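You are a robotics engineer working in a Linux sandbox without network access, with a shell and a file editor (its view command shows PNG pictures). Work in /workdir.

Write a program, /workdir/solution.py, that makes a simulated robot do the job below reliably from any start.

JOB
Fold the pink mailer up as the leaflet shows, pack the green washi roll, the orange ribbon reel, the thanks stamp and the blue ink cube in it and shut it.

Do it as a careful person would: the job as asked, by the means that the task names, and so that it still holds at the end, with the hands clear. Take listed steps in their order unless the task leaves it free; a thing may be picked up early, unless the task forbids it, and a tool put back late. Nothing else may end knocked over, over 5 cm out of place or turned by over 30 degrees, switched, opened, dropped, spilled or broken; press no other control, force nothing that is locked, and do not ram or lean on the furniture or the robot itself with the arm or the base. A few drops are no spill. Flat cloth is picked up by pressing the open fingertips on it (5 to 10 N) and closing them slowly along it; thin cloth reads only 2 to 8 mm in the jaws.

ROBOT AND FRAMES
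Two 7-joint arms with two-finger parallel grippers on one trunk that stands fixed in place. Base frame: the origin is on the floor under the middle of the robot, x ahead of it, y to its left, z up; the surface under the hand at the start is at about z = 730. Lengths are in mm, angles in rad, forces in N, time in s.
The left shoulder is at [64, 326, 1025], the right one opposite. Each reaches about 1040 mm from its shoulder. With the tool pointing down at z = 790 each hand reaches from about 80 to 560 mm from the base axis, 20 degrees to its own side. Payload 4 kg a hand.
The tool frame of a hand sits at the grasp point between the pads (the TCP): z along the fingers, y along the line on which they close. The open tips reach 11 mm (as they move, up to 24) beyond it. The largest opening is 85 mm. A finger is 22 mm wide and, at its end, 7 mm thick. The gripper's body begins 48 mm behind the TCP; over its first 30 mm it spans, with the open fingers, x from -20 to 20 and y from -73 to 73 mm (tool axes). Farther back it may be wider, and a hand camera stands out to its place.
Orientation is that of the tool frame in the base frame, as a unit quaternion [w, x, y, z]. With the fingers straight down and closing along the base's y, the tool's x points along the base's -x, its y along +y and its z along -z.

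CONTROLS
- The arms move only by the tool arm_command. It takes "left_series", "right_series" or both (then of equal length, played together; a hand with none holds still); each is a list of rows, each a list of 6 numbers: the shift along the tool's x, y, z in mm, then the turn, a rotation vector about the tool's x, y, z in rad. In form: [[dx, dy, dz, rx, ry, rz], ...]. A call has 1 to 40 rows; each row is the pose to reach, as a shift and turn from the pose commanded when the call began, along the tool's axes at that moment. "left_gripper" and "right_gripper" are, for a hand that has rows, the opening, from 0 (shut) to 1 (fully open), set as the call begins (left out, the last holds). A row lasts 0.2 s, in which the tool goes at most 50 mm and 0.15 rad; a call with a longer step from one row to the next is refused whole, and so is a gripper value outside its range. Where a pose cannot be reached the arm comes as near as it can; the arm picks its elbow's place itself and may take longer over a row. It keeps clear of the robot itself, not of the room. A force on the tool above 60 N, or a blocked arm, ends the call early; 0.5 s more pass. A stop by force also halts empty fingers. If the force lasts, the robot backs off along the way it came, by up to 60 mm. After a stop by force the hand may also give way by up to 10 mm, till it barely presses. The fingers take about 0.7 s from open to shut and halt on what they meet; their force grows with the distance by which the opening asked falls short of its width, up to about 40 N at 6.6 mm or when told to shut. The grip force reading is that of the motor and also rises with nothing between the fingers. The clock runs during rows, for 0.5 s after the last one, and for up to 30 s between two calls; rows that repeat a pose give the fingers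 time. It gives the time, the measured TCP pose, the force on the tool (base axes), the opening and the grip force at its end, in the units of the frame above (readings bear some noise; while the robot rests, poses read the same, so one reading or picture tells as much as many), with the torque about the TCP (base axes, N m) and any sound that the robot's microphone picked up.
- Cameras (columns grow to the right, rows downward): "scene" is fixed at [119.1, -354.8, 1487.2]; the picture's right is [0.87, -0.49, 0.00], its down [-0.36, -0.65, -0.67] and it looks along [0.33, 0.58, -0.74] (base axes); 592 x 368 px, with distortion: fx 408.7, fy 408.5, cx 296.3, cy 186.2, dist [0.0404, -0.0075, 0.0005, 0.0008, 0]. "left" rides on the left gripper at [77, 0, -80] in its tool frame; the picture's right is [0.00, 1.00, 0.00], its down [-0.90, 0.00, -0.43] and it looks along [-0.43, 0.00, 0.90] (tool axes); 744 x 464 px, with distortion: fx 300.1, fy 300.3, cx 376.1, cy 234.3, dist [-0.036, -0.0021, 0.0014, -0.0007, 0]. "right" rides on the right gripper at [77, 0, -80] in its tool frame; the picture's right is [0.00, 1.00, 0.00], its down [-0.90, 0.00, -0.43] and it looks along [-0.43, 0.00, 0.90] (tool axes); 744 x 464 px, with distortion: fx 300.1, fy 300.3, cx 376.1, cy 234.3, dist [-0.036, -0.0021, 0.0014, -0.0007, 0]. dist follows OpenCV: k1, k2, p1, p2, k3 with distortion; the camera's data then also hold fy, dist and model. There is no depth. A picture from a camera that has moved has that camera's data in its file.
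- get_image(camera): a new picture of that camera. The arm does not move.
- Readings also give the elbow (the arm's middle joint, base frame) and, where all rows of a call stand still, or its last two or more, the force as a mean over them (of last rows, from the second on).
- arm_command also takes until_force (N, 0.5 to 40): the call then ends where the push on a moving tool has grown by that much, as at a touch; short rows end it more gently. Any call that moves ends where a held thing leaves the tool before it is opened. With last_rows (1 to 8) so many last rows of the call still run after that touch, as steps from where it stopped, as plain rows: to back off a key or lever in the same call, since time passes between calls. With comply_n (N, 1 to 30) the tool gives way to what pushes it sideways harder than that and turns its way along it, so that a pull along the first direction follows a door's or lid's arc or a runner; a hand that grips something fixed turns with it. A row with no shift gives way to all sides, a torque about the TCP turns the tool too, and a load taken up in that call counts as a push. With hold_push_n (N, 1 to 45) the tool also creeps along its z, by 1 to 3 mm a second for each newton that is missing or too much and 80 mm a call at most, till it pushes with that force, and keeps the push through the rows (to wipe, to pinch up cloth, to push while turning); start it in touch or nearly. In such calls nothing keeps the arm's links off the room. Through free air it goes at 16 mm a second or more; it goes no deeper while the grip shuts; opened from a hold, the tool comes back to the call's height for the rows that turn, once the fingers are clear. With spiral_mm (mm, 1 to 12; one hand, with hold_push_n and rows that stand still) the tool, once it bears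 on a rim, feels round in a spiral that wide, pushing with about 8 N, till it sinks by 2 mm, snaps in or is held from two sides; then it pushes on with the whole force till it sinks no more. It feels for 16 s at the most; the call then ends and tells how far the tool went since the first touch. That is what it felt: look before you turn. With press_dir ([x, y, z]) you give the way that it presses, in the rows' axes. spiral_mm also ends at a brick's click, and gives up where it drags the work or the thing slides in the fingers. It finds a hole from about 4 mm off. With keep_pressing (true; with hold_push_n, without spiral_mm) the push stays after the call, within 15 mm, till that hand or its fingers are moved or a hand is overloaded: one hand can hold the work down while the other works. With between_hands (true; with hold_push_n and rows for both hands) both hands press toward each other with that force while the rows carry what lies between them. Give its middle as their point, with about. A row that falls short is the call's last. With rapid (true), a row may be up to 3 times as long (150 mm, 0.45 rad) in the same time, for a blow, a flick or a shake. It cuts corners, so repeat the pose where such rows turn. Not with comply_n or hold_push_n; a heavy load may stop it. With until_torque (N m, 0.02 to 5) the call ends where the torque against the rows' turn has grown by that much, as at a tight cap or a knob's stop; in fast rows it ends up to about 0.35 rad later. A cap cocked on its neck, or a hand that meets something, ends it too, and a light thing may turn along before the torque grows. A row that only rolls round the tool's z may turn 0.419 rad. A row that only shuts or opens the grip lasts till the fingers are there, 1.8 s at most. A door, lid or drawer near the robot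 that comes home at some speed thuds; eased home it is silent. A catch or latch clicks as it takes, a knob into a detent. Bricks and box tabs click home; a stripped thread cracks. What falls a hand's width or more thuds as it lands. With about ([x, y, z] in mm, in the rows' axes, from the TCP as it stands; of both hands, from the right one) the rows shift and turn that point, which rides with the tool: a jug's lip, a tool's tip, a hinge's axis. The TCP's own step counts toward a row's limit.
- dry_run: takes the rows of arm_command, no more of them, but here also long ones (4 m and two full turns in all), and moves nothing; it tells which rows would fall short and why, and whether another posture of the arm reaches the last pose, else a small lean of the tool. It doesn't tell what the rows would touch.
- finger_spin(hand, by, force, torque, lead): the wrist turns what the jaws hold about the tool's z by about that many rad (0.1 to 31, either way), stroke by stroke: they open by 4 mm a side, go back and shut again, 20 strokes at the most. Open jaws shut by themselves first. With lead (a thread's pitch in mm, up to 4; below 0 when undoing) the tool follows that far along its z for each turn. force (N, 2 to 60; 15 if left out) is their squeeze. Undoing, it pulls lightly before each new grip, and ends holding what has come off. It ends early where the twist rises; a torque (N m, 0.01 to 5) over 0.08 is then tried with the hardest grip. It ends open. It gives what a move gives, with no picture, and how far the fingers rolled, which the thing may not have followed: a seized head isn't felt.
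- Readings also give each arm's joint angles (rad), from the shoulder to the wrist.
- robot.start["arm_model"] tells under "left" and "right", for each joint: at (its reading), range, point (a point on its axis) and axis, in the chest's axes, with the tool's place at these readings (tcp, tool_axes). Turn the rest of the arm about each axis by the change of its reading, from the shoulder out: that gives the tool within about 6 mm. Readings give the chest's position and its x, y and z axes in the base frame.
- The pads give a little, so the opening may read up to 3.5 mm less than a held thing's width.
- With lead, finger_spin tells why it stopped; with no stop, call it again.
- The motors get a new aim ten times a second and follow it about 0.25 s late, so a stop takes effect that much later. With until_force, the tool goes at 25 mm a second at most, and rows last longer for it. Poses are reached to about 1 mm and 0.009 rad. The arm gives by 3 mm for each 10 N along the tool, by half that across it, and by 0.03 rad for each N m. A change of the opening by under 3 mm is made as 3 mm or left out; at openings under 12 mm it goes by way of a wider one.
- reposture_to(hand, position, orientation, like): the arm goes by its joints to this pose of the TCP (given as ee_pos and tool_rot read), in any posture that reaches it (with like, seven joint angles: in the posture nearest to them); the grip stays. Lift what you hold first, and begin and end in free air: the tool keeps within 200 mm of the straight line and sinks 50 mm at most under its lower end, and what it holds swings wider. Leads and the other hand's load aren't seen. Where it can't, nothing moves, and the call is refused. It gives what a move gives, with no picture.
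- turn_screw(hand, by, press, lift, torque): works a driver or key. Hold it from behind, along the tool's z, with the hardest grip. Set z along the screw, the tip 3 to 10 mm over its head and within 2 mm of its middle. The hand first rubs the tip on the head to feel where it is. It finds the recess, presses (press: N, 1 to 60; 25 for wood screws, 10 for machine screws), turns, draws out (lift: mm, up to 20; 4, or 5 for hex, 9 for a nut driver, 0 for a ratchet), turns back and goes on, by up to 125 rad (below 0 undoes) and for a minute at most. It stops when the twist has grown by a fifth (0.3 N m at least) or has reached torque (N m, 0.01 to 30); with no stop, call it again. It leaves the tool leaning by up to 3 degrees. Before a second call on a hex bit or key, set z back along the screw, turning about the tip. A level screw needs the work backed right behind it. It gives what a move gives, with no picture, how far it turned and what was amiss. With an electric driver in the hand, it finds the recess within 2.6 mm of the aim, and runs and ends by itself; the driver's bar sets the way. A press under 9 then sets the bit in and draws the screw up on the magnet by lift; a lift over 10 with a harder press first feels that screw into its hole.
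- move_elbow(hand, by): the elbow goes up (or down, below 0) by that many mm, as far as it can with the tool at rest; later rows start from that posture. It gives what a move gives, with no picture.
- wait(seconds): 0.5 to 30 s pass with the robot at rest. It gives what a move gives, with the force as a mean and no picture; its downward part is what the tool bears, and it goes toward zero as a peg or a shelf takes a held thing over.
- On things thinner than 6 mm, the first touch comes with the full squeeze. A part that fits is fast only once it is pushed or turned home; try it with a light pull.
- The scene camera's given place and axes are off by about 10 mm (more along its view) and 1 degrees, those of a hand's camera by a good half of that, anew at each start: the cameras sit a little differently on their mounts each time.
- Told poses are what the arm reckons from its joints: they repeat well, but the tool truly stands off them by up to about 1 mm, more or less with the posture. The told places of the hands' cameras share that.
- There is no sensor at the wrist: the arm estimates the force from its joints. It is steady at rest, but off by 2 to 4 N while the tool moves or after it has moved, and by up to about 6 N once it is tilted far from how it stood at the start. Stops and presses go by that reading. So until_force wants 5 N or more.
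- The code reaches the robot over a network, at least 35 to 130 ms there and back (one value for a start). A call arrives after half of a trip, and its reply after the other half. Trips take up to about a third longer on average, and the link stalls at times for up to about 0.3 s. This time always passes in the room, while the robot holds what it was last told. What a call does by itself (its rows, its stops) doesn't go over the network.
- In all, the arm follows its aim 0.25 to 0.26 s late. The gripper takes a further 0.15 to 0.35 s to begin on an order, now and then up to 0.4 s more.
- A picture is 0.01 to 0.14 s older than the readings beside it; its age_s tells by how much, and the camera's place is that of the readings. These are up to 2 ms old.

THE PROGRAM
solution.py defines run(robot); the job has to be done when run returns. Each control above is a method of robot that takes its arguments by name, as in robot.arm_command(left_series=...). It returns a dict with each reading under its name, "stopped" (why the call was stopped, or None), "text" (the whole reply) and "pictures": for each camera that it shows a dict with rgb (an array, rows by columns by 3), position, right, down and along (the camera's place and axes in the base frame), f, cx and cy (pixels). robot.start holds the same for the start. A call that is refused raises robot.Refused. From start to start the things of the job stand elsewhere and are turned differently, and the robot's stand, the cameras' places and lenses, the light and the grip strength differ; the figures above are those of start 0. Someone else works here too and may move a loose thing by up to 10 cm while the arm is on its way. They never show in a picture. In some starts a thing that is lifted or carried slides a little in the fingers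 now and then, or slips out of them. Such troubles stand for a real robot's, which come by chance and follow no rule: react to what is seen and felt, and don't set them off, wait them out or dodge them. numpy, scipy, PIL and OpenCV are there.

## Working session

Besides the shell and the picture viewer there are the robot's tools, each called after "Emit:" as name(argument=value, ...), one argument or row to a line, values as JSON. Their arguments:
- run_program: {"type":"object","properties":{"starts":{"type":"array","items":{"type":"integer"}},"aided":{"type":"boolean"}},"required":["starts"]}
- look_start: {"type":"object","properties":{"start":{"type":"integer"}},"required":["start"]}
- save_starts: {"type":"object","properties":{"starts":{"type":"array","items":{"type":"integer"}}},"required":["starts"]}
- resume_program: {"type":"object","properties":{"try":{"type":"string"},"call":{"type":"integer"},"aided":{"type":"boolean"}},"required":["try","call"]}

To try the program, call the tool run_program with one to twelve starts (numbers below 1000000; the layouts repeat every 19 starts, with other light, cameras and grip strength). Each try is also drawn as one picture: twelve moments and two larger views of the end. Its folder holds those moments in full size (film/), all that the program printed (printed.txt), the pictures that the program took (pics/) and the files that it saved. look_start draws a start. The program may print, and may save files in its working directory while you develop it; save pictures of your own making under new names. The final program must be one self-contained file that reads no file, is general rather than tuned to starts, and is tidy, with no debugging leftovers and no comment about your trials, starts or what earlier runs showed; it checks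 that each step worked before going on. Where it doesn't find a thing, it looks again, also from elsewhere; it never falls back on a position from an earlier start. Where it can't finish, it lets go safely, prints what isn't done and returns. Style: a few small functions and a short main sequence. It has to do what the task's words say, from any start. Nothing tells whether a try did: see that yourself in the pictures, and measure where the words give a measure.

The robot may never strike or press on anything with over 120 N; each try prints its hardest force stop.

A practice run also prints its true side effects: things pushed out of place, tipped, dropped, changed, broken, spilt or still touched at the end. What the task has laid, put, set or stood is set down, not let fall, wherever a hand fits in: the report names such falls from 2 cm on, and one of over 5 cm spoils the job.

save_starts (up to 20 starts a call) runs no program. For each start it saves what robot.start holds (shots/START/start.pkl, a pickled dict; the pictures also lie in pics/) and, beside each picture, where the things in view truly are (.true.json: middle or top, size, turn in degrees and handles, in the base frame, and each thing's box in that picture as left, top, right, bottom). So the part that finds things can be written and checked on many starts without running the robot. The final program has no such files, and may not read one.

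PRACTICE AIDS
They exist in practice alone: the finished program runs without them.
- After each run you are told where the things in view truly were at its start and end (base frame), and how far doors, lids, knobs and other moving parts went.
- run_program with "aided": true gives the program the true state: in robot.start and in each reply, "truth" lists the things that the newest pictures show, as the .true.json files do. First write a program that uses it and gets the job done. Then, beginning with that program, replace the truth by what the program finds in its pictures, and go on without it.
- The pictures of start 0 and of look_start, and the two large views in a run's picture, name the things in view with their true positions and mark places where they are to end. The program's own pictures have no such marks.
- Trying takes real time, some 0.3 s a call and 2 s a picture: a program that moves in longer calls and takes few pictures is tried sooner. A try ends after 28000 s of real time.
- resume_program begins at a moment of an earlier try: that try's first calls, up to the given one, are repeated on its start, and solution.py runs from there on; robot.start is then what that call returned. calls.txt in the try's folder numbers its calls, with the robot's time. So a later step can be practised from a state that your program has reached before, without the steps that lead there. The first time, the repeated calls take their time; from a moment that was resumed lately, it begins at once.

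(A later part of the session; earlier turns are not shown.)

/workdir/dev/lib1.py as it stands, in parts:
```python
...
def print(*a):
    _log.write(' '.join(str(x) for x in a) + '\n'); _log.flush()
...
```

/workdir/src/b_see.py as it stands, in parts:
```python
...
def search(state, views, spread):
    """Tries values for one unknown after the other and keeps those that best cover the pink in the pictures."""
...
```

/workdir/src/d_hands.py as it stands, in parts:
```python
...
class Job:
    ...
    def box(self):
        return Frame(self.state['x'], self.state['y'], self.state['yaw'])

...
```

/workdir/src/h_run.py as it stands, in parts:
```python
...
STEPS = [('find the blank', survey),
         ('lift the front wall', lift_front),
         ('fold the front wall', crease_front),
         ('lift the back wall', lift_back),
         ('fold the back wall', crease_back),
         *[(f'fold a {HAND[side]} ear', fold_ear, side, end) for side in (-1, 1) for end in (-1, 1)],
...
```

Emit:
run_program(
  starts=[0,4,9],
  aided=true,
)

```text
start 0: the program ran to its end; ended at 429 s after 240 calls; force stops 0; side effects: none; picture: runs/047_start0/film.png
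truly, at the start (base frame, mm): pink mailer middle [412.0, 252.0, 731.0], turned -63.0 degrees; green washi roll middle [314.0, -5.0, 743.0], turned 75.0 degrees; pink mailer inside top [416.0, 254.0, 733.0], turned -63.0 degrees; orange ribbon reel middle [387.0, -114.0, 743.0], turned -125.0 degrees; thanks stamp middle [291.0, -88.0, 743.0], turned -99.0 degrees; blue ink cube middle [410.0, -31.0, 743.0], turned -111.0 degrees; pink mailer back wall middle [497.0, 296.0, 731.0], turned to -0.0 degrees (shut 90.0, open 0.0); teal t-shirt middle [588.0, -250.0, 763.0], its own corners (two of the hem, then the upper outer ends) [[509.0, -197.0, 732.0], [684.0, -177.0, 735.0], [655.0, -245.0, 731.0], [566.0, -253.0, 731.0]], the middle of its top edge [652.0, -267.0, 732.0], 18% lying open; pink mailer right back ear middle [553.0, 185.0, 731.0], turned to 0.0 degrees (shut 90.0, open 0.0); pink mailer lid middle [581.0, 338.0, 731.0], turned to -0.0 degrees (shut 90.0, open 0.0); pink mailer right outer wall middle [472.0, 136.0, 731.0], turned to 0.0 degrees (shut 90.0, open 0.0); pink mailer left back ear middle [439.0, 405.0, 731.0], turned to 0.0 degrees (shut 90.0, open 0.0); pink mailer left outer wall middle [353.0, 367.0, 731.0], turned to 0.0 degrees (shut 90.0, open 0.0); pink mailer front wall middle [328.0, 208.0, 731.0], turned to 0.0 degrees (shut 90.0, open 0.0); pink mailer right lid wing middle [632.0, 241.0, 731.0], turned to 0.0 degrees (shut 90.0, open 0.0); pink mailer right wall top middle [488.0, 105.0, 731.0], turned to 0.0 degrees (shut 90.0, open 0.0)
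truly, at the end (base frame, mm): pink mailer middle [396.0, 425.0, 731.0], turned -93.0 degrees; green washi roll middle [314.0, -5.0, 743.0], turned 75.0 degrees; pink mailer inside top [400.0, 425.0, 733.0], turned -93.0 degrees; orange ribbon reel middle [387.0, -114.0, 743.0], turned -125.0 degrees; thanks stamp middle [291.0, -88.0, 743.0], turned -99.0 degrees; blue ink cube middle [410.0, -31.0, 743.0], turned -111.0 degrees; pink mailer left inner wall middle [404.0, 597.0, 782.0], turned to 59.5 degrees (shut 90.0, open 0.0); pink mailer left front ear middle [344.0, 533.0, 771.0], turned to 69.4 degrees (shut 90.0, open 0.0); pink mailer right inner wall middle [386.0, 228.0, 751.0], turned to 6.7 degrees (shut 90.0, open 0.0); pink mailer left wall top middle [404.0, 587.0, 751.0], turned to 0.3 degrees (shut 90.0, open 0.0); pink mailer right front ear middle [331.0, 318.0, 770.0], turned to 57.8 degrees (shut 90.0, open 0.0); pink mailer left back ear middle [461.0, 528.0, 772.0], turned to 67.5 degrees (shut 90.0, open 0.0); pink mailer right wall top middle [388.0, 262.0, 745.0], turned to -8.0 degrees (shut 90.0, open 0.0); pink mailer left outer wall middle [402.0, 554.0, 741.0], turned to 17.2 degrees (shut 90.0, open 0.0); pink mailer left lid wing middle [539.0, 529.0, 835.0], turned to 0.6 degrees (shut 90.0, open 0.0); pink mailer right back ear middle [452.0, 313.0, 771.0], turned to 60.3 degrees (shut 90.0, open 0.0)
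truly, parts that move: pink mailer back wall turns from 90 (shut) to 0 (open) degrees: -0 at the start, -0.1 to 63.3 on the way, 54.3 at the end; pink mailer right back ear turns from 90 (shut) to 0 (open) degrees: 0 at the start, -1.3 to 136.8 on the way, 60.3 at the end; pink mailer lid turns from 90 (shut) to 0 (open) degrees: -0 at the start, -0.8 to 14.4 on the way, -0 at the end; pink mailer right outer wall turns from 90 (shut) to 0 (open) degrees: 0 at the start, -0.1 to 67.3 on the way, 11.9 at the end; pink mailer left back ear turns from 90 (shut) to 0 (open) degrees: 0 at the start, -1.3 to 136.5 on the way, 67.5 at the end; pink mailer left outer wall turns from 90 (shut) to 0 (open) degrees: 0 at the start, 0 to 24.6 on the way, 17.2 at the end; pink mailer front wall turns from 90 (shut) to 0 (open) degrees: 0 at the start, 0 to 129.5 on the way, 58.2 at the end; pink mailer right lid wing turns from 90 (shut) to 0 (open) degrees: 0 at the start, 0 to 0.7 on the way, 0.6 at the end
13 lock the right wall: 3 tries
GAVE UP lock the right wall

start 4: the program ran to its end; ended at 113 s after 74 calls; force stops 0; side effects: none; picture: runs/047_start4/film.png
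truly, at the start (base frame, mm): pink mailer middle [439.0, 280.0, 731.0], turned -102.0 degrees; green washi roll middle [504.0, -35.0, 743.0], turned 85.0 degrees; pink mailer inside top [442.0, 279.0, 733.0], turned -102.0 degrees; orange ribbon reel middle [596.0, -130.0, 743.0], turned -115.0 degrees; thanks stamp middle [496.0, -121.0, 743.0], turned -89.0 degrees; blue ink cube middle [604.0, -45.0, 743.0], turned -101.0 degrees; pink mailer back wall middle [532.0, 260.0, 731.0], turned to -0.0 degrees (shut 90.0, open 0.0); pink mailer left back ear middle [556.0, 382.0, 731.0], turned to 0.0 degrees (shut 90.0, open 0.0); pink mailer lid middle [624.0, 241.0, 731.0], turned to -0.0 degrees (shut 90.0, open 0.0); pink mailer left lid wing middle [648.0, 349.0, 731.0], turned to 0.0 degrees (shut 90.0, open 0.0); pink mailer left outer wall middle [465.0, 407.0, 731.0], turned to 0.0 degrees (shut 90.0, open 0.0); pink mailer left wall top middle [472.0, 441.0, 731.0], turned to 0.0 degrees (shut 90.0, open 0.0); bamboo tray middle [550.0, -83.0, 737.0], turned -95.0 degrees; pink mailer right back ear middle [506.0, 139.0, 731.0], turned to 0.0 degrees (shut 90.0, open 0.0); teal t-shirt middle [638.0, -299.0, 763.0], its own corners (two of the hem, then the upper outer ends) [[559.0, -247.0, 732.0], [734.0, -226.0, 735.0], [705.0, -295.0, 731.0], [617.0, -303.0, 731.0]], the middle of its top edge [702.0, -316.0, 732.0], 18% lying open; pink mailer right lid wing middle [603.0, 133.0, 731.0], turned to 0.0 degrees (shut 90.0, open 0.0)
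truly, at the end (base frame, mm): pink mailer middle [445.0, 284.0, 731.0], turned -101.0 degrees; green washi roll middle [504.0, -35.0, 743.0], turned 85.0 degrees; pink mailer inside top [449.0, 283.0, 733.0], turned -101.0 degrees; orange ribbon reel middle [596.0, -130.0, 743.0], turned -115.0 degrees; thanks stamp middle [496.0, -121.0, 743.0], turned -89.0 degrees; blue ink cube middle [604.0, -45.0, 743.0], turned -101.0 degrees; pink mailer left front ear middle [381.0, 422.0, 747.0], turned to -0.0 degrees (shut 90.0, open 0.0); pink mailer right inner wall middle [407.0, 88.0, 732.0], turned to -0.0 degrees (shut 90.0, open 0.0); pink mailer right wall top middle [413.0, 122.0, 732.0], turned to -0.0 degrees (shut 90.0, open 0.0); pink mailer right outer wall middle [420.0, 156.0, 732.0], turned to 0.1 degrees (shut 90.0, open 0.0); pink mailer left wall top middle [477.0, 445.0, 732.0], turned to -0.0 degrees (shut 90.0, open 0.0); pink mailer left inner wall middle [483.0, 479.0, 732.0], turned to -0.0 degrees (shut 90.0, open 0.0); pink mailer right front ear middle [333.0, 180.0, 747.0], turned to 0.0 degrees (shut 90.0, open 0.0); pink mailer left outer wall middle [470.0, 411.0, 732.0], turned to 0.0 degrees (shut 90.0, open 0.0); pink mailer right back ear middle [514.0, 144.0, 732.0], turned to 0.4 degrees (shut 90.0, open 0.0); pink mailer front wall middle [356.0, 301.0, 748.0], turned to 31.5 degrees (shut 90.0, open 0.0)
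truly, parts that move: pink mailer back wall turns from 90 (shut) to 0 (open) degrees: -0 at the start, -0 to -0 on the way, 0 at the end; pink mailer left back ear turns from 90 (shut) to 0 (open) degrees: 0 at the start, 0 to 0.1 on the way, 0.1 at the end; pink mailer lid turns from 90 (shut) to 0 (open) degrees: -0 at the start, -0 to -0 on the way, -0 at the end; pink mailer left lid wing turns from 90 (shut) to 0 (open) degrees: 0 at the start, 0 to 0 on the way, 0 at the end; pink mailer left outer wall turns from 90 (shut) to 0 (open) degrees: 0 at the start, 0 to 0.2 on the way, 0 at the end; pink mailer left wall top turns from 90 (shut) to 0 (open) degrees: 0 at the start, 0 to 0 on the way, -0 at the end; pink mailer right back ear turns from 90 (shut) to 0 (open) degrees: 0 at the start, 0 to 0.4 on the way, 0.4 at the end; pink mailer right lid wing turns from 90 (shut) to 0 (open) degrees: 0 at the start, 0 to 0 on the way, 0 at the end
2 fold the front wall: 3 tries
GAVE UP fold the front wall

start 9: the program ran to its end; ended at 427 s after 216 calls; force stops 1, the hardest at 64 N; side effects: none; picture: runs/047_start9/film.png
truly, at the start (base frame, mm): pink mailer middle [407.0, 60.0, 731.0], turned -109.0 degrees; green washi roll middle [322.0, -369.0, 743.0], turned 170.0 degrees; pink mailer inside top [411.0, 59.0, 733.0], turned -109.0 degrees; orange ribbon reel middle [425.0, -286.0, 743.0], turned -30.0 degrees; thanks stamp middle [407.0, -384.0, 743.0], turned -4.0 degrees; blue ink cube middle [340.0, -271.0, 743.0], turned -16.0 degrees; pink mailer back wall middle [497.0, 29.0, 731.0], turned to -0.0 degrees (shut 90.0, open 0.0); pink mailer right back ear middle [455.0, -87.0, 731.0], turned to 0.0 degrees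 (shut 90.0, open 0.0); bamboo tray middle [373.0, -328.0, 737.0], turned -10.0 degrees; pink mailer right outer wall middle [364.0, -63.0, 731.0], turned to 0.0 degrees (shut 90.0, open 0.0); pink mailer lid middle [586.0, -2.0, 731.0], turned to -0.0 degrees (shut 90.0, open 0.0); pink mailer left back ear middle [536.0, 146.0, 731.0], turned to 0.0 degrees (shut 90.0, open 0.0); pink mailer right lid wing middle [551.0, -107.0, 731.0], turned to 0.0 degrees (shut 90.0, open 0.0); pink mailer right wall top middle [353.0, -96.0, 731.0], turned to 0.0 degrees (shut 90.0, open 0.0); pink mailer front wall middle [317.0, 91.0, 731.0], turned to 0.0 degrees (shut 90.0, open 0.0); pink mailer left outer wall middle [450.0, 183.0, 731.0], turned to 0.0 degrees (shut 90.0, open 0.0)
truly, at the end (base frame, mm): pink mailer middle [382.0, 472.0, 731.0], turned -95.0 degrees; green washi roll middle [322.0, -369.0, 743.0], turned 170.0 degrees; pink mailer inside top [386.0, 472.0, 733.0], turned -95.0 degrees; orange ribbon reel middle [425.0, -286.0, 743.0], turned -30.0 degrees; thanks stamp middle [407.0, -384.0, 743.0], turned -4.0 degrees; blue ink cube middle [340.0, -271.0, 743.0], turned -16.0 degrees; pink mailer left front ear middle [339.0, 581.0, 771.0], turned to 71.6 degrees (shut 90.0, open 0.0); pink mailer right inner wall middle [366.0, 296.0, 787.0], turned to 32.7 degrees (shut 90.0, open 0.0); pink mailer left inner wall middle [398.0, 644.0, 781.0], turned to 61.4 degrees (shut 90.0, open 0.0); pink mailer left back ear middle [450.0, 570.0, 772.0], turned to 72.2 degrees (shut 90.0, open 0.0); pink mailer left lid wing middle [527.0, 570.0, 836.0], turned to -1.2 degrees (shut 90.0, open 0.0); pink mailer left wall top middle [397.0, 634.0, 749.0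], turned to 0.1 degrees (shut 90.0, open 0.0); pink mailer left outer wall middle [394.0, 601.0, 740.0], turned to 15.6 degrees (shut 90.0, open 0.0); pink mailer lid middle [516.0, 460.0, 835.0], turned to -0.1 degrees (shut 90.0, open 0.0); pink mailer right wall top middle [368.0, 314.0, 758.0], turned to 6.5 degrees (shut 90.0, open 0.0); pink mailer front wall middle [305.0, 479.0, 760.0], turned to 63.8 degrees (shut 90.0, open 0.0)
truly, parts that move: pink mailer back wall turns from 90 (shut) to 0 (open) degrees: -0 at the start, -0.1 to 65.2 on the way, 55.7 at the end; pink mailer right back ear turns from 90 (shut) to 0 (open) degrees: 0 at the start, -1.3 to 138 on the way, 50.5 at the end; pink mailer right outer wall turns from 90 (shut) to 0 (open) degrees: 0 at the start, -0.1 to 90 on the way, 23.1 at the end; pink mailer lid turns from 90 (shut) to 0 (open) degrees: -0 at the start, -0.5 to 13.7 on the way, -0.1 at the end; pink mailer left back ear turns from 90 (shut) to 0 (open) degrees: 0 at the start, -1.3 to 137.1 on the way, 72.2 at the end; pink mailer right lid wing turns from 90 (shut) to 0 (open) degrees: 0 at the start, 0 to 0.7 on the way, 0.6 at the end; pink mailer right wall top turns from 90 (shut) to 0 (open) degrees: 0 at the start, -16.1 to 23.6 on the way, 6.5 at the end; pink mailer front wall turns from 90 (shut) to 0 (open) degrees: 0 at the start, 0 to 130.3 on the way, 63.8 at the end
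13 lock the right wall: 3 tries
GAVE UP lock the right wall
```

```bash
cd /workdir; cut -c1-170 runs/047_start0/log.txt | head -175
```

```text
STEP 0 find the blank try 1 t=0 real=0
  3 t16 l(-30,170,250;183) e(-0,0,0) F(0,-1,-1) | box(-18,52,1) y27 
  4 t19 r(-30,-170,250;178) e(0,-0,-0) F(-2,1,-0) | box(-18,52,1) y27 
  7 t25 l(109,80,169;10) e(-1,0,-1) F(-1,-1,0) | box(-3,-3,1) y-2 
  8 t27 r(-108,-135,130;178) e(-0,-0,0) F(-1,2,1) | box(-3,-3,1) y-2 
  11 t29 l(35,-11,130;30) e(-1,-1,-0) F(-1,-1,0) | box(-6,2,1) y0 
  12 t31 r(-142,-30,120;117) e(0,0,-0) F(1,-0,1) | box(-6,2,1) y0 
mounts [-2.7  1.9 10.1  0.1 -0.1  0.3 -1.4 -2.5 -7.9  0.3  0.1 -0.5]
LOOK 14 n=True at(411.7,252.1,27.1)  err(-0.3,0.1,0.1) 
STEP 1 lift the front wall try 1 t=31 real=55
  15 t34 l(36,-10,130;30) e(-0,-0,-0) F(-0,-0,-0) | box(0,-0,1) y-0 
  16 t36 l(36,-10,10;30) e(0,0,-0) F(-1,-0,-0) | box(0,-0,1) y-0 
  17 t38 l(37,-10,7;30) e(1,-0,-3) F(-5,4,28) | box(0,-0,1) y-0 
LOOK 19 n=[65, 93] at(412.2,251.2,27.2)  err(0.2,-0.8,0.2) 
  20 t40 r(-141,-30,110;117) e(-0,-0,0) F(2,1,0) | box(0,1,1) y-0 
  21 t42 r(-132,-30,0;117) e(-7,0,4) F(-13,-1,12) | box(0,1,1) y-0 
  22 t44 r(-131,-30,0;117) e(-6,0,4) F(-17,-1,13) | box(1,0,1) y-0 
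  23 t49 r(-70,-30,44;117) e(34,-0,-8) F(-1,1,1) | box(8,0,1) y-0 F=12 
  24 t50 r(-140,-30,74;117) e(-0,0,-0) F(1,0,1) | box(8,0,1) y-0 
LOOK 26 n=[63, 55] at(419.2,254.0,27.5) F=12 err(0.2,-1.0,0.5) 
STEP 2 fold the front wall try 1 t=50 real=107
  27 t56 r(-45,-45,32;118) e(-2,0,-0) F(-4,1,3) | box(0,1,1) y-0 F=130 
  28 t58 r(-126,-45,109;118) e(1,0,-1) F(-1,4,0) | box(0,1,1) y-0 F=64 
LOOK 30 n=[63, 73] at(419.1,254.6,27.4) F=65 err(0.1,-0.4,0.4) 
STEP 3 lift the back wall try 1 t=58 real=130
  31 t60 l(28,-9,105;30) e(-3,2,-5) F(-1,-1,-1) | box(-2,0,1) y-0 
  32 t62 l(66,11,190;-0) e(0,-0,0) F(-1,2,-0) | box(-2,0,1) y-0 
  33 t64 r(-77,-45,21;118) e(2,0,1) F(-1,2,-0) w60 | box(-2,0,1) y-0 
  34 t67 r(-78,-44,21;118) e(1,1,1) F(2,1,2) w3 | box(-14,2,2) y1 F=90 
  35 t70 r(-110,63,21;90) e(2,-1,1) F(1,-0,6) w3 | box(-32,75,2) y-27 
  36 t71 l(116,-10,129;-0) e(0,-0,-1) F(-0,1,-0) | box(2,1,2) y0 
  37 t72 l(116,-10,9;-0) e(-0,-0,-1) F(-2,-1,1) | box(2,1,2) y0 
  38 t74 l(116,-11,7;-0) e(0,-1,-3) F(-7,-0,27) | box(2,2,2) y0 
  39 t77 r(-23,-46,109;88) e(2,-1,-0) F(1,-1,-0) w3 | box(21,1,46) y0 t43 F=57 B=42 
  40 t80 l(115,199,198;31) e(-5,-1,-2) F(-1,-0,-0) | box(21,2,46) y0 t42 
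  41 t82 r(-8,-45,21;90) e(1,0,1) F(-3,0,5) w3 | box(57,3,2) y0 F=90 B=27 
  42 t84 r(-8,-44,21;90) e(1,1,0) F(-1,2,-1) w60 | box(61,2,2) y2 F=64 
  43 t86 r(-8,-45,110;90) e(0,0,0) F(-0,1,0) w60 | box(61,2,2) y2 
LOOK 45 n=[225, 142] at(414.7,307.0,1.7) B=28 F=64 err(-0.3,0.0,-0.3) 
STEP 4 fold the back wall try 1 t=86 real=202
  46 t89 r(0,-197,131;92) e(0,1,1) F(-1,2,-2) w60 | box(0,-0,2) y0 
  47 t92 r(1,-198,8;92) e(1,-0,1) F(-0,1,-1) w60 | box(0,-0,2) y0 
  48 t94 r(1,-197,3;92) e(1,1,-4) F(-3,-1,27) w62 | box(0,-0,2) y0 
  49 t101 l(316,-21,88;182) e(-1,-1,-1) F(-0,-0,0) | box(0,-0,2) y0 
  50 t104 l(-52,-19,93;181) e(-1,1,-1) F(1,-2,2) | box(-1,-0,2) y0 lid=14 
  51 t110 l(-24,172,190;182) e(0,1,-0) F(-1,0,-0) | box(-1,-0,2) y0 
LOOK 53 n=[205, 50] at(414.0,306.9,2.2) B=60 lid=5 err(0.0,-0.1,0.2) B+33 lid-10
STEP 5 fold a right ear try 1 t=110 real=253
  54 t113 r(-1,-199,86;92) e(-3,-2,-24) F(-0,1,-2) w59 | box(-0,-1,2) y-0  !! stopped in row 3 (right hand): the held thing left the tool; cmd=meas
  55 t114 r(2,-196,110;92) e(-0,-0,-0) F(-1,2,0) w59 | box(-0,-1,2) y-0 
  56 t117 r(-37,-169,191;178) e(0,0,1) F(-1,0,-0) w59 | box(-0,-1,2) y-0 
  57 t119 l(5,13,130;182) e(-0,-1,0) F(0,-1,-1) | box(-0,-1,2) y-0 B=62 lid=2 
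  58 t120 l(5,14,10;182) e(-0,-0,0) F(-1,0,-0) | box(-0,-1,2) y-0 
  59 t122 l(5,14,4;182) e(-0,0,-6) F(-4,-1,27) | box(-0,-1,1) y-0 
LOOK 61 n=[75, 191] at(413.4,307.3,1.9)  err(-0.6,1.3,-0.1) 
  62 t127 r(-29,-64,29;182) e(1,-0,1) F(-1,1,0) | box(1,-0,1) y0 RFe=138 
  63 t130 r(-36,-168,188;177) e(-0,1,-2) F(-0,2,1) | box(1,-0,1) y0 RFe=69 
LOOK 65 n=[50, 173] at(413.6,307.4,1.8) RFe=70 err(-0.4,0.4,-0.2) 
STEP 6 fold a right ear try 1 t=130 real=293
  66 t137 r(32,-63,28;182) e(1,-0,0) F(-2,-1,-0) | box(0,-0,1) y0 B=59 RBe=137 
  67 t140 r(-35,-170,190;177) e(1,-1,0) F(1,1,-3) | box(0,-0,1) y0 RBe=71 
LOOK 69 n=[54, 175] at(413.6,307.6,1.8) RBe=70 err(-0.4,0.6,-0.2) 
STEP 7 fold a left ear try 1 t=140 real=319
  70 t143 l(5,13,110;182) e(-2,-1,-0) F(1,0,-1) | box(0,-1,1) y0 
  71 t145 l(-25,170,190;183) e(-1,-0,0) F(-0,-1,-0) | box(0,-1,1) y0 
  72 t147 r(7,-14,130;182) e(2,-0,0) F(-1,1,-1) | box(0,-1,1) y0 
  73 t148 r(7,-14,10;182) e(2,-0,0) F(-1,2,1) | box(0,-1,1) y0 
  74 t150 r(7,-14,5;182) e(2,0,-5) F(-7,-7,25) | box(0,0,1) y0 
LOOK 76 n=[157, 95] at(413.2,307.8,2.0)  err(-0.8,-0.2,-0.0) 
  77 t156 l(-30,63,28;182) e(-1,-1,0) F(1,0,-0) | box(1,0,1) y0 LFe=140 
  78 t159 l(-25,170,190;183) e(-0,-1,-0) F(-0,-1,0) | box(1,0,1) y0 F=62 LFe=70 
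LOOK 80 n=[167, 69] at(413.7,308.4,1.9) LFe=70 err(-0.3,0.4,-0.1) 
STEP 8 fold a left ear try 1 t=159 real=365
  81 t165 l(30,63,28;182) e(-1,-1,-0) F(-0,1,-2) | box(0,-0,1) y0 B=63 LBe=136 
  82 t168 l(-25,169,190;182) e(-1,-2,0) F(-1,-1,0) | box(0,-0,1) y0 B=60 LBe=68 
LOOK 84 n=[168, 53] at(413.1,307.9,1.9) LBe=67 err(-0.9,-0.1,-0.1) 
STEP 9 bend the left wall try 1 t=168 real=388
  85 t171 l(0,244,110;182) e(0,-1,0) F(-0,2,-1) | box(2,0,1) y0 
  86 t173 l(0,235,0;182) e(0,7,4) F(-0,8,9) | box(2,0,1) y0 
  87 t175 l(0,235,0;182) e(0,6,4) F(-0,13,8) | box(2,0,1) y0 
  88 t179 l(0,212,49;182) e(0,-5,3) F(-0,7,5) | box(2,0,1) y0 Lt=13 Li=37 
  89 t182 l(0,164,57;182) e(0,-14,-7) F(-1,1,6) | box(2,0,1) y0 Lt=8 Li=95 
  90 t185 l(0,127,30;182) e(0,-12,-27) F(-0,2,1) | box(2,0,1) y0 LFe=74 LBe=74 Li=142 
  91 t188 l(-25,171,190;182) e(-1,-0,-0) F(-1,-0,-1) | box(2,1,1) y0 LFe=70 LBe=68 
LOOK 93 n=[154, 46] at(413.7,309.0,1.9) Li=73 err(-1.3,-0.0,-0.1) Lt-9 Li-69
STEP 10 lift the left wall try 1 t=188 real=441
  94 t191 l(-0,179,37;182) e(-0,-0,-1) F(1,-0,0) w43 | box(1,-0,1) y0 Lt=1 Li=72 
  95 t193 l(-1,179,37;182) e(-1,-0,-1) F(-1,-1,-1) w3 | box(1,-0,1) y0 
  96 t196 l(-0,166,67;182) e(-0,-0,-1) F(-1,3,2) w3 | box(1,1,1) y0 Lo=25 Li=59 
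  97 t198 l(-0,166,67;182) e(-0,-0,-0) F(-0,-0,0) w43 | box(1,1,1) y0 Lo=20 
  98 t200 l(-25,171,190;182) e(-1,0,-0) F(1,1,-1) w43 | box(1,1,1) y0 
LOOK 100 n=[174, 43] at(414.0,309.6,2.0) Lo=23 Li=55 err(-1.0,-0.4,-0.0) Li-4
STEP 11 bend the right wall try 1 t=200 real=476
  101 t203 r(5,-17,97;182) e(-5,-4,-13) F(-1,1,0) | box(-0,-2,1) y0 
  102 t205 r(-37,-168,190;177) e(-1,0,0) F(-1,2,0) | box(-0,-2,1) y0 
  103 t208 l(4,15,130;182) e(-1,1,-0) F(-0,-1,-0) | box(-0,-2,1) y0 
  104 t210 l(5,13,11;182) e(-0,-1,1) F(-1,0,-0) | box(-0,-2,1) y0 
  105 t212 l(5,14,5;182) e(0,0,-5) F(-4,-0,24) | box(-0,-2,1) y0 
LOOK 107 n=[51, 172] at(414.0,308.8,1.8)  err(0.0,0.8,-0.2) 
  108 t214 r(-1,-244,110;182) e(-1,-0,0) F(-1,2,0) | box(-0,-1,1) y0 
  109 t217 r(-1,-235,0;181) e(-1,-6,4) F(-6,-10,13) | box(-0,-1,1) y0 
  110 t218 r(-1,-235,0;181) e(-1,-6,4) F(-6,-12,13) | box(-0,-1,1) y0 
  111 t222 r(0,-212,46;181) e(0,5,0) F(-2,-7,5) | box(1,1,1) y0 Rt=13 Ri=35 
  112 t225 r(0,-163,58;182) e(0,15,-7) F(-1,0,5) | box(1,1,1) y0 Rt=8 Ri=92 
  113 t228 r(-1,-128,27;182) e(-1,11,-29) F(-1,-0,2) | box(1,1,1) y0 RFe=74 RBe=74 Ri=144 
  114 t231 r(-35,-170,189;177) e(-0,-1,-1) F(-1,2,-2) | box(1,1,1) y0 RFe=69 RBe=71 
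LOOK 116 n=[40, 172] at(414.4,310.4,2.1) Ri=73 err(-0.6,0.4,0.1) Rt-9 Ri-71
STEP 12 lift the right wall try 1 t=231 real=548
  117 t233 r(1,-179,37;182) e(1,-0,-1) F(-0,1,1) w43 | box(1,-0,1) y-0 Rt=0 Ri=72 
  118 t235 r(1,-179,38;182) e(1,0,0) F(-0,2,1) w3 | box(1,-0,1) y-0 
  119 t239 r(-1,-165,69;182) e(-1,1,1) F(-1,0,1) w3 | box(1,-0,1) y-0 Ro=25 Ri=59 
  120 t241 r(-0,-166,67;182) e(-0,0,-0) F(-1,2,0) w43 | box(1,-0,1) y-0 Ro=20 
  121 t243 r(-36,-168,189;178) e(0,0,-1) F(-1,-0,-1) w43 | box(1,-0,1) y-0 
LOOK 123 n=[24, 163] at(413.3,311.5,1.7) Ro=23 Ri=56 err(-1.7,1.5,-0.3) Ri-4
STEP 13 lock the right wall try 1 t=243 real=581
  124 t247 r(1,-145,37;182) e(1,1,-1) F(-0,2,-0) w85 | box(2,-2,1) y0 
  125 t248 r(1,-117,36;182) e(1,-7,-1) F(-4,-13,4) w86 | box(2,-2,1) y0 Ro=18 Ri=68 
  126 t252 r(0,-148,118;182) e(0,1,-0) F(-1,3,-1) w85 | box(2,-2,1) y0 F=59 B=57 Ro=48 Rt=-15 Ri=16 
  127 t254 r(-0,-160,98;182) e(-0,0,-1) F(0,2,-0) w44 | box(2,-2,1) y0 Ri=19 
  128 t255 l(5,12,122;182) e(-3,-1,-3) F(-0,-0,-1) | box(1,-2,1) y0 
  129 t263 l(1,110,117;-89) e(1,-0,1) F(-0,-0,-1) | box(1,-1,1) y0 Ro=46 
  130 t264 l(1,110,66;-89) e(0,-1,0) F(-1,-0,-0) w85 | box(1,-1,1) y0 
  131 t266 l(3,109,52;-89) e(2,1,4) F(1,2,7) w87 | box(-0,-1,2) y0 
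  132 t269 r(22,-98,68;177) e(2,-1,1) F(-1,-3,3) w44 | box(0,17,1) y0 LFe=84 LBe=83 RFe=75 RBe=73 Ro=58 Rt=-19 Ri=17 
  133 t270 l(1,105,52;-89) e(1,0,3) F(-1,-1,4) w72 | box(0,17,1) y0 LFe=89 LBe=87 RFe=79 RBe=78 
  134 t272 l(1,100,51;-88) e(1,-0,2) F(-1,1,3) w57 | box(0,17,1) y0 LFe=95 LBe=93 RFe=83 RBe=82 
  135 t274 l(1,96,49;-88) e(0,-1,2) F(-1,0,5) w37 | box(0,17,1) y0 LFe=98 LBe=98 RFe=86 RBe=86 
  136 t276 l(1,92,44;-88) e(1,-1,2) F(-1,1,5) w34 | box(0,18,1) y0 LFe=102 RFe=88 
  137 t280 r(24,-78,25;182) e(1,0,-1) F(-1,3,2) w44 | box(3,101,1) y-8 F=64 B=59 LFe=70 LBe=68 RFe=69 RBe=71 Ro=18 Rt=-9 Ri=50 
  138 t282 r(23,-83,26;182) e(0,1,-0) F(-1,1,0) w32 | box(6,100,1) y-9 Ro=15 Ri=55 
  139 t284 r(22,-88,27;182) e(0,1,0) F(-1,2,1) w22 | box(6,93,1) y-9 Rt=-7 Ri=61 
  140 t285 r(22,-92,27;181) e(0,1,-0) F(0,4,0) w12 | box(8,82,1) y-10 Lo=18 Ro=14 Rt=-5 Ri=69 
  141 t287 r(23,-95,26;181) e(1,0,-1) F(1,2,0) w3 | box(-19,72,1) y-1 B=57 Rt=-3 Ri=80 
  142 t288 r(23,-94,24;182) e(1,1,-0) F(-3,2,2) w10 | box(-20,77,1) y-1 lid=-0 Ro=11 
  143 t289 r(23,-94,11;181) e(1,1,1) F(1,-1,5) w10 | box(-19,78,1) y-1 Ro=0 Ri=88 
  144 t290 r(22,-90,10;182) e(0,5,10) F(-2,-2,18) w10 | box(-19,78,1) y-1 Rt=-2 Ri=91 
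  145 t291 r(22,-87,10;181) e(-0,8,17) F(-3,-1,26) w10 | box(-19,78,1) y-1 Ri=94 
  146 t292 r(22,-87,10;181) e(-0,8,20) F(-3,-2,31) w10 | box(-19,78,1) y-1 
  147 t293 r(22,-87,9;181) e(-0,8,22) F(-4,-3,33) w10 | box(-19,78,2) y-1 
  148 t294 r(22,-87,9;181) e(-0,8,23) F(-6,-4,36) w10 | box(-19,78,2) y-1 
  149 t295 r(22,-90,9;181) e(0,5,26) F(-6,-6,44) w3 | box(-20,78,2) y-1 Ri=92 
  150 t296 r(22,-87,9;181) e(0,8,28) F(-7,-4,43) w9 | box(-20,78,2) y-1 Rt=-3 Ri=95 
  151 t297 r(22,-87,9;181) e(0,8,31) F(-8,-6,48) w9 | box(-20,78,2) y-1 
  152 t298 r(23,-94,24;182) e(1,1,-0) F(0,2,-1) w12 | box(-19,79,1) y-1 Ro=11 Rt=-5 Ri=72 
  153 t300 r(23,-95,10;182) e(1,0,0) F(1,2,4) w12 | box(-19,79,1) y-1 Ro=0 Rt=-3 Ri=82 
  154 t301 r(23,-93,9;182) e(1,2,9) F(-2,-2,17) w12 | box(-19,79,2) y-1 
  155 t302 r(22,-90,9;182) e(0,5,17) F(-4,-2,26) w12 | box(-19,79,2) y-1 Ri=85 
  156 t303 r(22,-89,9;182) e(0,6,20) F(-5,-3,32) w12 | box(-19,79,2) y-1 
  157 t304 r(22,-88,9;182) e(0,7,22) F(-4,-3,35) w12 | box(-19,79,1) y-1 Ri=87 
  158 t304 r(22,-87,9;182) e(0,8,26) F(-6,-3,39) w12 | box(-19,79,2) y-1 
  159 t305 r(22,-87,9;182) e(0,8,28) F(-6,-4,41) w12 | box(-19,79,2) y-1 
  160 t306 r(22,-86,9;182) e(0,9,31) F(-6,-5,46) w12 | box(-19,79,2) y-1 Ri=89 
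  161 t307 r(22,-86,9;181) e(0,9,32) F(-7,-5,48) w12 | box(-19,79,2) y-1 
  162 t309 r(22,-94,24;182) e(0,1,-0) F(-2,2,-0) w3 | box(-21,72,2) y0 t1 Ro=10 Rt=-2 Ri=81 
  163 t310 r(23,-94,11;182) e(1,1,1) F(-1,1,5) w3 | box(-21,74,2) y0 Ro=0 Ri=90 
  164 t311 r(23,-94,11;181) e(1,1,11) F(-4,-4,19) w3 | box(-21,74,2) y0 
  165 t312 r(23,-94,10;181) e(1,1,17) F(-6,-6,29) w3 | box(-21,74,2) y0 
  166 t313 r(23,-94,11;181) e(1,1,20) F(-7,-8,33) w3 | box(-21,74,2) y0 
  167 t314 r(23,-94,10;181) e(1,1,21) F(-7,-8,34) w3 | box(-21,74,2) y0 
  168 t315 r(23,-94,10;181) e(1,1,25) F(-9,-10,41) w3 | box(-21,74,2) y0 Ri=92 
  169 t316 r(23,-94,10;181) e(1,1,26) F(-9,-11,42) w3 | box(-21,74,2) y0 
  170 t316 r(24,-93,10;181) e(2,2,29) F(-11,-12,47) w3 | box(-21,74,2) y0 
  171 t318 r(23,-94,19;181) e(1,1,-0) F(-0,2,-2) w3 | box(-21,73,2) y0 Ro=6 Ri=86 
  172 t320 r(23,-94,19;182) e(1,1,0) F(-1,1,-2) w22 | box(-19,84,1) y-1 Ro=9 Rt=-6 Ri=68 
  173 t322 r(-35,-169,190;178) e(-0,-0,-0) F(1,1,-1) w22 | box(-23,83,1) y-5 Ro=23 
  174 t323 l(0,92,111;-88) e(0,-0,1) F(0,-0,-1) w32 | box(-23,83,1) y-5 
  175 t331 l(-24,171,191;182) e(1,-0,1) F(0,-0,-0) w32 | box(-23,83,1) y-5 Rt=-9 Ri=35 
LOOK 177 n=[174, 188] at(387.6,393.7,-2.8) LFe=74 LBe=68 err(-0.4,-0.3,0.2) Ro+11 Rt+9 Ri+21 FIXED-Ri
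FAILED lock the right wall
STEP 13 lock the right wall try 2 t=331 real=755
  178 t334 r(8,-252,189;178) e(0,0,-1) F(0,2,0) w22 | box(0,0,1) y-0 
  179 t336 r(-21,-172,189;178) e(0,-1,-1) F(-0,2,-1) w22 | box(0,0,1) y-0 
  180 t337 l(5,14,130;177) e(0,-0,0) F(-0,-1,0) | box(0,0,1) y-0 
  181 t338 l(5,13,11;177) e(0,-1,1) F(-1,-1,-2) | box(0,0,1) y-0 
  182 t340 l(5,14,5;177) e(-0,-0,-5) F(-2,-3,24) | box(0,0,1) y-0 
```

```bash
cd /workdir && cat > dev/s.py <<'E'
#!/usr/bin/env python
"""s.py RUNGLOB STEPS [maxlines]: the log's lines of these steps (a-b,c); 'sum' = looks and failures only"""
import sys,glob,re
for d in sorted(glob.glob(f'/workdir/runs/{sys.argv[1]}*')):
    print('==',d.split('/')[-1]); n=0; step=-1; want=set(); out=[]
    if sys.argv[2]!='sum':
        for p in sys.argv[2].split(','): a,*b=p.split('-'); want|=set(range(int(a),int((b or [a])[0])+1))
    for l in open(d+'/log.txt'):
        l=l.rstrip()
        if l.startswith('STEP'): step=int(l.split()[1])
        if step in want: out.append(re.sub(r'(?<![\d.])-0(?![.\d])','0',l.strip()).replace(' e(0,0,0)','').replace('| box(0,0,1) y0','|')[:190])
        elif not want and re.search('FAILED|BLOCKED|GAVE|FIXED|REFUSED|Error|END|limit|blocked|reach',l): out.append(f'[{step}] '+l.strip()[:170])
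    print('\n'.join(out[:int(sys.argv[3]) if len(sys.argv)>3 else 999]))
E
chmod +x dev/s.py; dev/s.py 047_start4 0-2; dev/s.py 047_start9 1-2;  dev/s.py 047_start9 12-13 32;  dev/s.py 047_start9 sum
```

```text
== 047_start4
STEP 0 find the blank try 1 t=0 real=0
3 t18 l(-30,170,250;182) F(0,0,0) | box(9,80,1) y-12
4 t20 r(-30,-170,250;178) F(0,0,-2) | box(9,80,1) y-12
7 t26 l(110,80,170;10) F(0,0,0) | box(-6,0,1) y0
8 t28 r(6,-173,130;178) e(0,-1,0) F(-1,1,0) | box(-6,0,1) y0
11 t30 l(36,-11,130;30) e(0,-1,0) F(-1,0,0) | box(-1,3,1) y0
12 t33 r(-142,-29,120;78) e(0,1,0) F(0,2,-1) | box(-1,3,1) y0
mounts [-1.8  0.7 -8.4 -0.1 -0.1 -0.6  2.8  1.6  4.   0.2 -0.2  0.4]
LOOK 14 n=True at(441.8,280.8,-11.7)  err(2.8,0.8,0.3)
STEP 1 lift the front wall try 1 t=33 real=59
15 t36 l(36,-10,130;30) F(-2,0,2) | box(-3,-1,1) y0
16 t38 l(36,-10,10;30) F(-2,0,-1) | box(-3,-1,1) y0
17 t40 l(36,-10,6;30) e(0,0,-4) F(-9,0,29) | box(-3,-1,1) y0
LOOK 19 n=[60, 95] at(439.8,274.5,-11.6)  err(0.8,-5.5,0.4)  FIXED-POSE
20 t41 r(-141,-30,110;78) F(-2,0,0) |
21 t44 r(-132,-30,0;78) e(-7,0,4) F(-10,-3,5) |
22 t46 r(-130,-29,0;79) e(-5,1,4) F(-16,-2,7) | box(2,0,1) y0
23 t50 r(-90,-30,55;79) e(15,0,3) F(-10,-6,10) | box(8,1,1) y1 F=62
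24 t55 r(-152,-30,79;78) e(2,-3,-3) F(-2,1,-2) | box(8,1,1) y1 F=32
LOOK 26 n=[59, 37] at(448.5,273.3,-10.9) F=31 err(1.5,-5.7,0.1)  FIXED-POSE
STEP 2 fold the front wall try 1 t=55 real=117
27 t57 r(-161,-27,79;78) e(-119,18,47) F(-2,1,-2) |  !! right hand out of reach, approached as far as the arm can: row 1 (row 1: the arm would meet the other arm; short by 11.0 mm and 0.105 
28 t58 r(-161,-27,79;78) e(-119,18,47) F(-2,1,-2) |  !! right hand out of reach, approached as far as the arm can: row 1 (row 1: the arm would meet the other arm; short by 11.0 mm and 0.122 
29 t59 r(-161,-27,79;78) e(-119,18,47) F(-2,1,-2) |  !! right hand out of reach, approached as far as the arm can: row 1 (row 1: the arm would meet the other arm; short by 11.0 mm and 0.122 
30 t60 r(-161,-27,79;78) e(-119,18,47) F(-2,1,-2) |  !! right hand out of reach, approached as far as the arm can: row 1 (row 1: the arm would meet the other arm; short by 11.0 mm and 0.122 
31 t60 r(-161,-27,79;78) e(-119,18,47) F(-2,1,-1) |  !! right hand out of reach, approached as far as the arm can: row 1 (row 1: the arm would meet the other arm; short by 11.0 mm and 0.122 
32 t61 r(-161,-27,79;78) e(-119,18,47) F(-2,1,-2) |  !! right hand out of reach, approached as far as the arm can: row 1 (row 1: the arm would meet the other arm; short by 11.0 mm and 0.122 
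33 t62 r(-161,-27,79;78) e(-119,18,47) F(-2,1,-2) |  !! right hand out of reach, approached as far as the arm can: row 1 (row 1: the arm would meet the other arm; short by 11.0 mm and 0.122 
34 t63 r(-161,-27,79;78) e(-119,18,47) F(-2,1,-2) |  !! right hand out of reach, approached as far as the arm can: row 1 (row 1: the arm would meet the other arm; short by 11.0 mm and 0.122 
35 t64 r(-161,-27,79;78) e(-119,18,47) F(-2,1,-2) |  !! right hand out of reach, approached as far as the arm can: row 1 (row 1: the arm would meet the other arm; short by 11.0 mm and 0.122 
36 t65 r(-161,-27,79;78) e(-119,18,47) F(-2,1,-2) |  !! right hand out of reach, approached as far as the arm can: row 1 (row 1: the arm would meet the other arm; short by 11.0 mm and 0.122 
BLOCKED out of reach
37 t66 r(-161,-27,80;78) e(-7,0,-48) F(-2,1,-2) |  !! right hand out of reach, approached as far as the arm can: row 1 (row 1: the arm would meet the other arm; short by 24.0 mm and 0.0 rad)
38 t66 r(-161,-27,80;78) e(-7,0,-48) F(-2,1,-2) |  !! right hand out of reach, approached as far as the arm can: row 1 (row 1: the arm would meet the other arm; short by 24.0 mm and 0.0 rad)
39 t67 r(-161,-27,80;78) e(-7,0,-48) F(-2,1,-2) |  !! right hand out of reach, approached as far as the arm can: row 1 (row 1: the arm would meet the other arm; short by 24.0 mm and 0.0 rad)
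40 t68 r(-161,-27,80;78) e(-7,0,-48) F(-2,1,-2) |  !! right hand out of reach, approached as far as the arm can: row 1 (row 1: the arm would meet the other arm; short by 24.0 mm and 0.0 rad)
41 t69 r(-161,-27,80;78) e(-7,0,-48) F(-2,1,-2) |  !! right hand out of reach, approached as far as the arm can: row 1 (row 1: the arm would meet the other arm; short by 24.0 mm and 0.0 rad)
42 t70 r(-161,-27,80;78) e(-7,0,-48) F(-2,1,-2) |  !! right hand out of reach, approached as far as the arm can: row 1 (row 1: the arm would meet the other arm; short by 24.0 mm and 0.0 rad)
43 t71 r(-161,-27,80;78) e(-7,0,-48) F(-2,1,-2) |  !! right hand out of reach, approached as far as the arm can: row 1 (row 1: the arm would meet the other arm; short by 24.0 mm and 0.0 rad)
44 t72 r(-161,-27,80;78) e(-7,0,-48) F(-2,1,-2) |  !! right hand out of reach, approached as far as the arm can: row 1 (row 1: the arm would meet the other arm; short by 24.0 mm and 0.0 rad)
45 t72 r(-161,-27,80;78) e(-7,0,-48) F(-2,1,-2) |  !! right hand out of reach, approached as far as the arm can: row 1 (row 1: the arm would meet the other arm; short by 24.0 mm and 0.0 rad)
46 t73 r(-161,-27,80;78) e(-7,0,-48) F(-2,1,-2) |  !! right hand out of reach, approached as far as the arm can: row 1 (row 1: the arm would meet the other arm; short by 24.0 mm and 0.0 rad)
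47 t74 l(34,15,34;30) e(-4,-1,-5) F(-1,2,-2) | box(-4,2,2) y0
48 t76 l(34,15,110;30) F(-1,0,-1) | box(-4,2,2) y0
49 t80 l(-61,161,190;182) e(1,0,0) F(0,-2,0) | box(-4,2,2) y0
LOOK 51 n=[196, 23] at(447.0,283.5,-11.0)  err(3.0,1.5,0.0)
STEP 2 fold the front wall try 2 t=80 real=168
52 t86 l(36,-10,130;30) F(-2,-1,0) | box(-3,-2,2) y0
53 t88 l(36,-10,9;30) e(0,0,-1) F(-1,-1,2) | box(-3,-2,2) y0
54 t90 l(36,-10,6;30) e(0,0,-4) F(-9,0,28) | box(-3,-2,1) y0
LOOK 56 n=[61, 40] at(446.2,277.2,-11.0)  err(2.2,-4.8,-0.0)  FIXED-POSE
57 t91 r(-158,-30,80;78) e(-116,15,48) F(-1,1,-1) | box(1,0,1) y0  !! right hand out of reach, approached as far as the arm can: row 1 (row 1: the arm would meet the other arm; short by 9.0 
58 t92 r(-158,-30,80;78) e(-116,15,48) F(-1,1,-1) | box(1,0,1) y0  !! right hand out of reach, approached as far as the arm can: row 1 (row 1: the arm would meet the other arm; short by 9.0 
59 t93 r(-158,-30,80;78) e(-116,15,48) F(-1,1,-1) | box(1,0,1) y0  !! right hand out of reach, approached as far as the arm can: row 1 (row 1: the arm would meet the other arm; short by 9.0 
60 t94 r(-158,-30,80;78) e(-116,15,48) F(-1,1,-1) | box(1,0,1) y0  !! right hand out of reach, approached as far as the arm can: row 1 (row 1: the arm would meet the other arm; short by 9.0 
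61 t95 r(-158,-30,80;78) e(-116,15,48) F(-1,1,-1) | box(1,0,1) y0  !! right hand out of reach, approached as far as the arm can: row 1 (row 1: the arm would meet the other arm; short by 9.0 
62 t96 r(-158,-30,80;78) e(-116,15,48) F(-1,1,-1) | box(1,0,1) y0  !! right hand out of reach, approached as far as the arm can: row 1 (row 1: the arm would meet the other arm; short by 9.0 
63 t96 r(-158,-30,80;78) e(-116,15,48) F(-1,1,-1) | box(1,0,1) y0  !! right hand out of reach, approached as far as the arm can: row 1 (row 1: the arm would meet the other arm; short by 9.0 
64 t97 r(-158,-30,80;78) e(-116,15,48) F(-1,1,-1) | box(1,0,1) y0  !! right hand out of reach, approached as far as the arm can: row 1 (row 1: the arm would meet the other arm; short by 9.0 
65 t98 r(-158,-30,80;78) e(-116,15,48) F(-1,1,-1) | box(1,0,1) y0  !! right hand out of reach, approached as far as the arm can: row 1 (row 1: the arm would meet the other arm; short by 9.0 
66 t99 r(-158,-30,80;78) e(-116,15,48) F(-1,1,-1) | box(1,0,1) y0  !! right hand out of reach, approached as far as the arm can: row 1 (row 1: the arm would meet the other arm; short by 9.0 
BLOCKED out of reach
67 t101 r(-154,-29,105;78) e(-3,0,-25) F(-1,-1,-3) | box(1,0,1) y0  !! right hand out of reach, approached as far as the arm can: row 2 (row 2: the arm would meet the other arm; short by 25.
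68 t102 r(-154,-29,105;78) e(0,0,-5) F(-1,-1,-3) | box(1,0,1) y0  !! right hand out of reach, approached as far as the arm can: row 1 (row 1: the arm would meet the other arm; short by 5.0 m
69 t106 r(2,-173,191;177) e(-1,0,1) F(-1,1,0) | box(1,0,1) y0
70 t107 l(43,17,37;30) e(-5,0,-3) F(-2,-1,-1) | box(1,2,1) y0
71 t108 l(42,17,110;30) e(-1,0,0) F(0,-1,0) | box(1,2,1) y0
72 t113 l(-62,161,189;182) e(0,0,-1) F(-3,0,-1) | box(1,2,1) y0
LOOK 74 n=[244, 246] at(448.5,285.0,-11.1)  err(3.5,1.0,-0.1)  FIXED-POSE
GAVE UP fold the front wall
== 047_start9
STEP 1 lift the front wall try 1 t=43 real=72
15 t47 l(36,-10,130;30) F(2,-1,-2) | box(0,-1,1) y0
16 t48 l(36,-10,10;30) F(1,1,-2) | box(0,-1,1) y0
17 t50 l(36,-10,7;30) e(0,0,-3) F(-7,4,28) | box(0,-1,1) y0
LOOK 19 n=[63, 96] at(407.3,60.5,-19.2)  err(0.3,0.5,-0.2)
20 t52 r(-141,-30,110;71) F(0,0,0) | box(0,-1,1) y0
21 t55 r(-131,-31,0;71) e(-6,-1,4) F(-10,-1,11) | box(1,0,1) y0
22 t56 r(-130,-31,0;71) e(-5,-1,4) F(-16,-1,14) | box(2,-1,1) y0
23 t61 r(-92,-33,53;71) e(12,-3,1) F(-13,-4,9) | box(10,-1,1) y1 F=57
24 t63 r(-155,-30,79;71) e(1,1,-1) F(0,0,0) | box(10,-1,1) y1 F=25
LOOK 26 n=[63, 50] at(416.2,56.6,-17.8) F=25 err(0.2,0.6,0.2)
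STEP 2 fold the front wall try 1 t=63 real=124
27 t68 r(-44,-45,32;72) e(-2,0,0) F(-5,0,2) | box(0,-1,1) y0 F=130
28 t70 r(-126,-44,110;72) e(0,1,0) F(0,0,-1) | box(0,-1,1) y0 F=64
LOOK 30 n=[61, 76] at(415.4,56.2,-17.4) F=66 err(-0.6,0.2,0.6)
== 047_start9
STEP 12 lift the right wall try 1 t=251 real=568
117 t254 r(-1,-178,38;182) e(-1,0,0) F(0,1,1) w43 | box(-1,-1,1) y0 Rt=1 Ri=72
118 t256 r(-1,-179,37;182) e(-1,-1,-1) F(-1,-2,1) w3 | box(-1,-1,1) y0
119 t260 r(-1,-166,68;182) e(-1,0,0) F(-1,2,1) w3 | box(-1,-1,1) y0 Ro=25 Ri=59
120 t261 r(-1,-166,68;182) e(-1,0,0) F(0,1,1) w43 | box(-1,-1,1) y0 Ro=20
121 t263 r(-34,-170,190;178) e(0,-1,0) F(1,2,1) w43 | box(-1,-1,1) y0
LOOK 123 n=[22, 207] at(415.1,310.4,1.3) Ro=21 Ri=61 err(1.1,1.4,-0.7)
STEP 13 lock the right wall try 1 t=263 real=596
124 t267 r(0,-146,38;182) F(0,1,1) w85 | box(-1,-1,1) y1
125 t268 r(-1,-116,37;182) e(-1,-6,0) F(-1,-10,6) w86 | box(-1,-1,1) y1 Ri=67
126 t272 r(0,-148,119;182) F(1,1,0) w85 | box(-1,-1,1) y1 F=59 B=57 Ro=47 Rt=-12 Ri=14
127 t274 r(0,-160,99;182) F(0,2,1) w44 | box(-1,-1,1) y1 Ri=17
128 t276 l(4,11,122;182) e(-2,-1,-3) F(1,-2,-1) | box(-1,-1,2) y1
129 t284 l(1,111,117;-89) e(0,0,1) F(1,0,-2) | box(-1,-1,1) y0
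130 t285 l(1,111,66;-89) F(1,-2,-3) w85 | box(-2,-1,1) y0
131 t287 l(3,110,52;-89) e(3,1,4) F(2,0,5) w87 | box(-2,-1,2) y0
132 t290 r(22,-99,69;177) e(2,-1,2) F(1,-2,5) w44 | box(-2,17,1) y0 LFe=84 LBe=82 RFe=76 RBe=73 Ro=59 Rt=-16 Ri=13
133 t291 l(1,105,52;-89) e(1,0,3) F(0,0,3) w75 | box(-2,17,1) y0 LFe=89 LBe=87 RFe=79 RBe=77
134 t293 l(1,101,51;-89) e(1,0,3) F(0,1,3) w60 | box(-2,17,1) y0 LFe=94 LBe=92 RFe=82 RBe=81
135 t294 l(1,97,49;-89) e(1,0,3) F(2,0,4) w45 | box(-2,17,1) y0 LFe=99 LBe=97 RFe=86 RBe=85
136 t295 l(1,93,45;-89) e(1,1,3) F(0,1,6) w34 | box(-2,17,1) y0 LFe=102 LBe=100 RFe=89 RBe=88
137 t300 r(29,-66,61;181) e(6,12,35) F(1,-4,43) w50 | box(18,54,1) y-16 F=69 LFe=72 LBe=69 Lo=18 RBe=90 Ro=90 Rt=4 Ri=-53
138 t301 r(28,-67,61;181) e(5,17,35) F(2,1,42) w50 | box(18,53,6) y-16 t3 Rt=14 Ri=-60
139 t302 r(26,-74,61;181) e(4,15,34) F(1,0,45) w50 | box(19,52,16) y-16 t9 Rt=18 Ri=-57
140 t303 r(24,-80,60;181) e(2,13,33) F(-2,-3,43) w51 | box(18,50,26) y-17 t14 Ro=88 Rt=22 Ri=-54
141 t304 r(24,-81,60;181) e(2,14,33) F(-3,-1,43) w51 | box(19,50,28) y-17 t16
142 t306 r(24,-81,59;181) e(2,14,35) F(-3,-3,48) w51 | box(19,50,28) y-17 t16
143 t307 r(26,-73,62;180) e(4,22,52) F(0,2,4) w48 | box(18,52,16) y-16 t9 Rt=17  !! stopped in row 3 (right hand): the force on the tool passed its limit at 64 N (the readings are from after
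BLOCKED stopped in row 3 (right hand): the force on the tool passed its limit at 64 N (the readings are from after the stop); the commanded pose is now the measured one
144 t308 l(1,93,43;-89) F(0,0,0) w46 | box(18,52,16) y-16 t8
145 t309 l(-1,98,92;-89) F(3,-1,-3) w46 | box(17,51,16) y-16 t9
146 t310 l(-1,98,110;-89) e(0,-1,0) F(0,-1,-1) w46 | box(17,51,16) y-16 t9
== 047_start9
[13] 143 t307 r(26,-73,62;180) e(4,22,52) F(0,2,4) w48 | box(18,52,16) y-16 t9 Rt=17  !! stopped in row 3 (right hand): the force on the tool passed its limit at 64 N (the rea
[13] BLOCKED stopped in row 3 (right hand): the force on the tool passed its limit at 64 N (the readings are from after the stop); the commanded pose is now the measured one
[13] LOOK 153 n=[134, 187] at(405.2,389.0,-3.2)  err(1.2,-1.0,-0.2) Ri+54 FIXED-Ri
[13] FAILED lock the right wall
[13] GAVE UP lock the right wall
```

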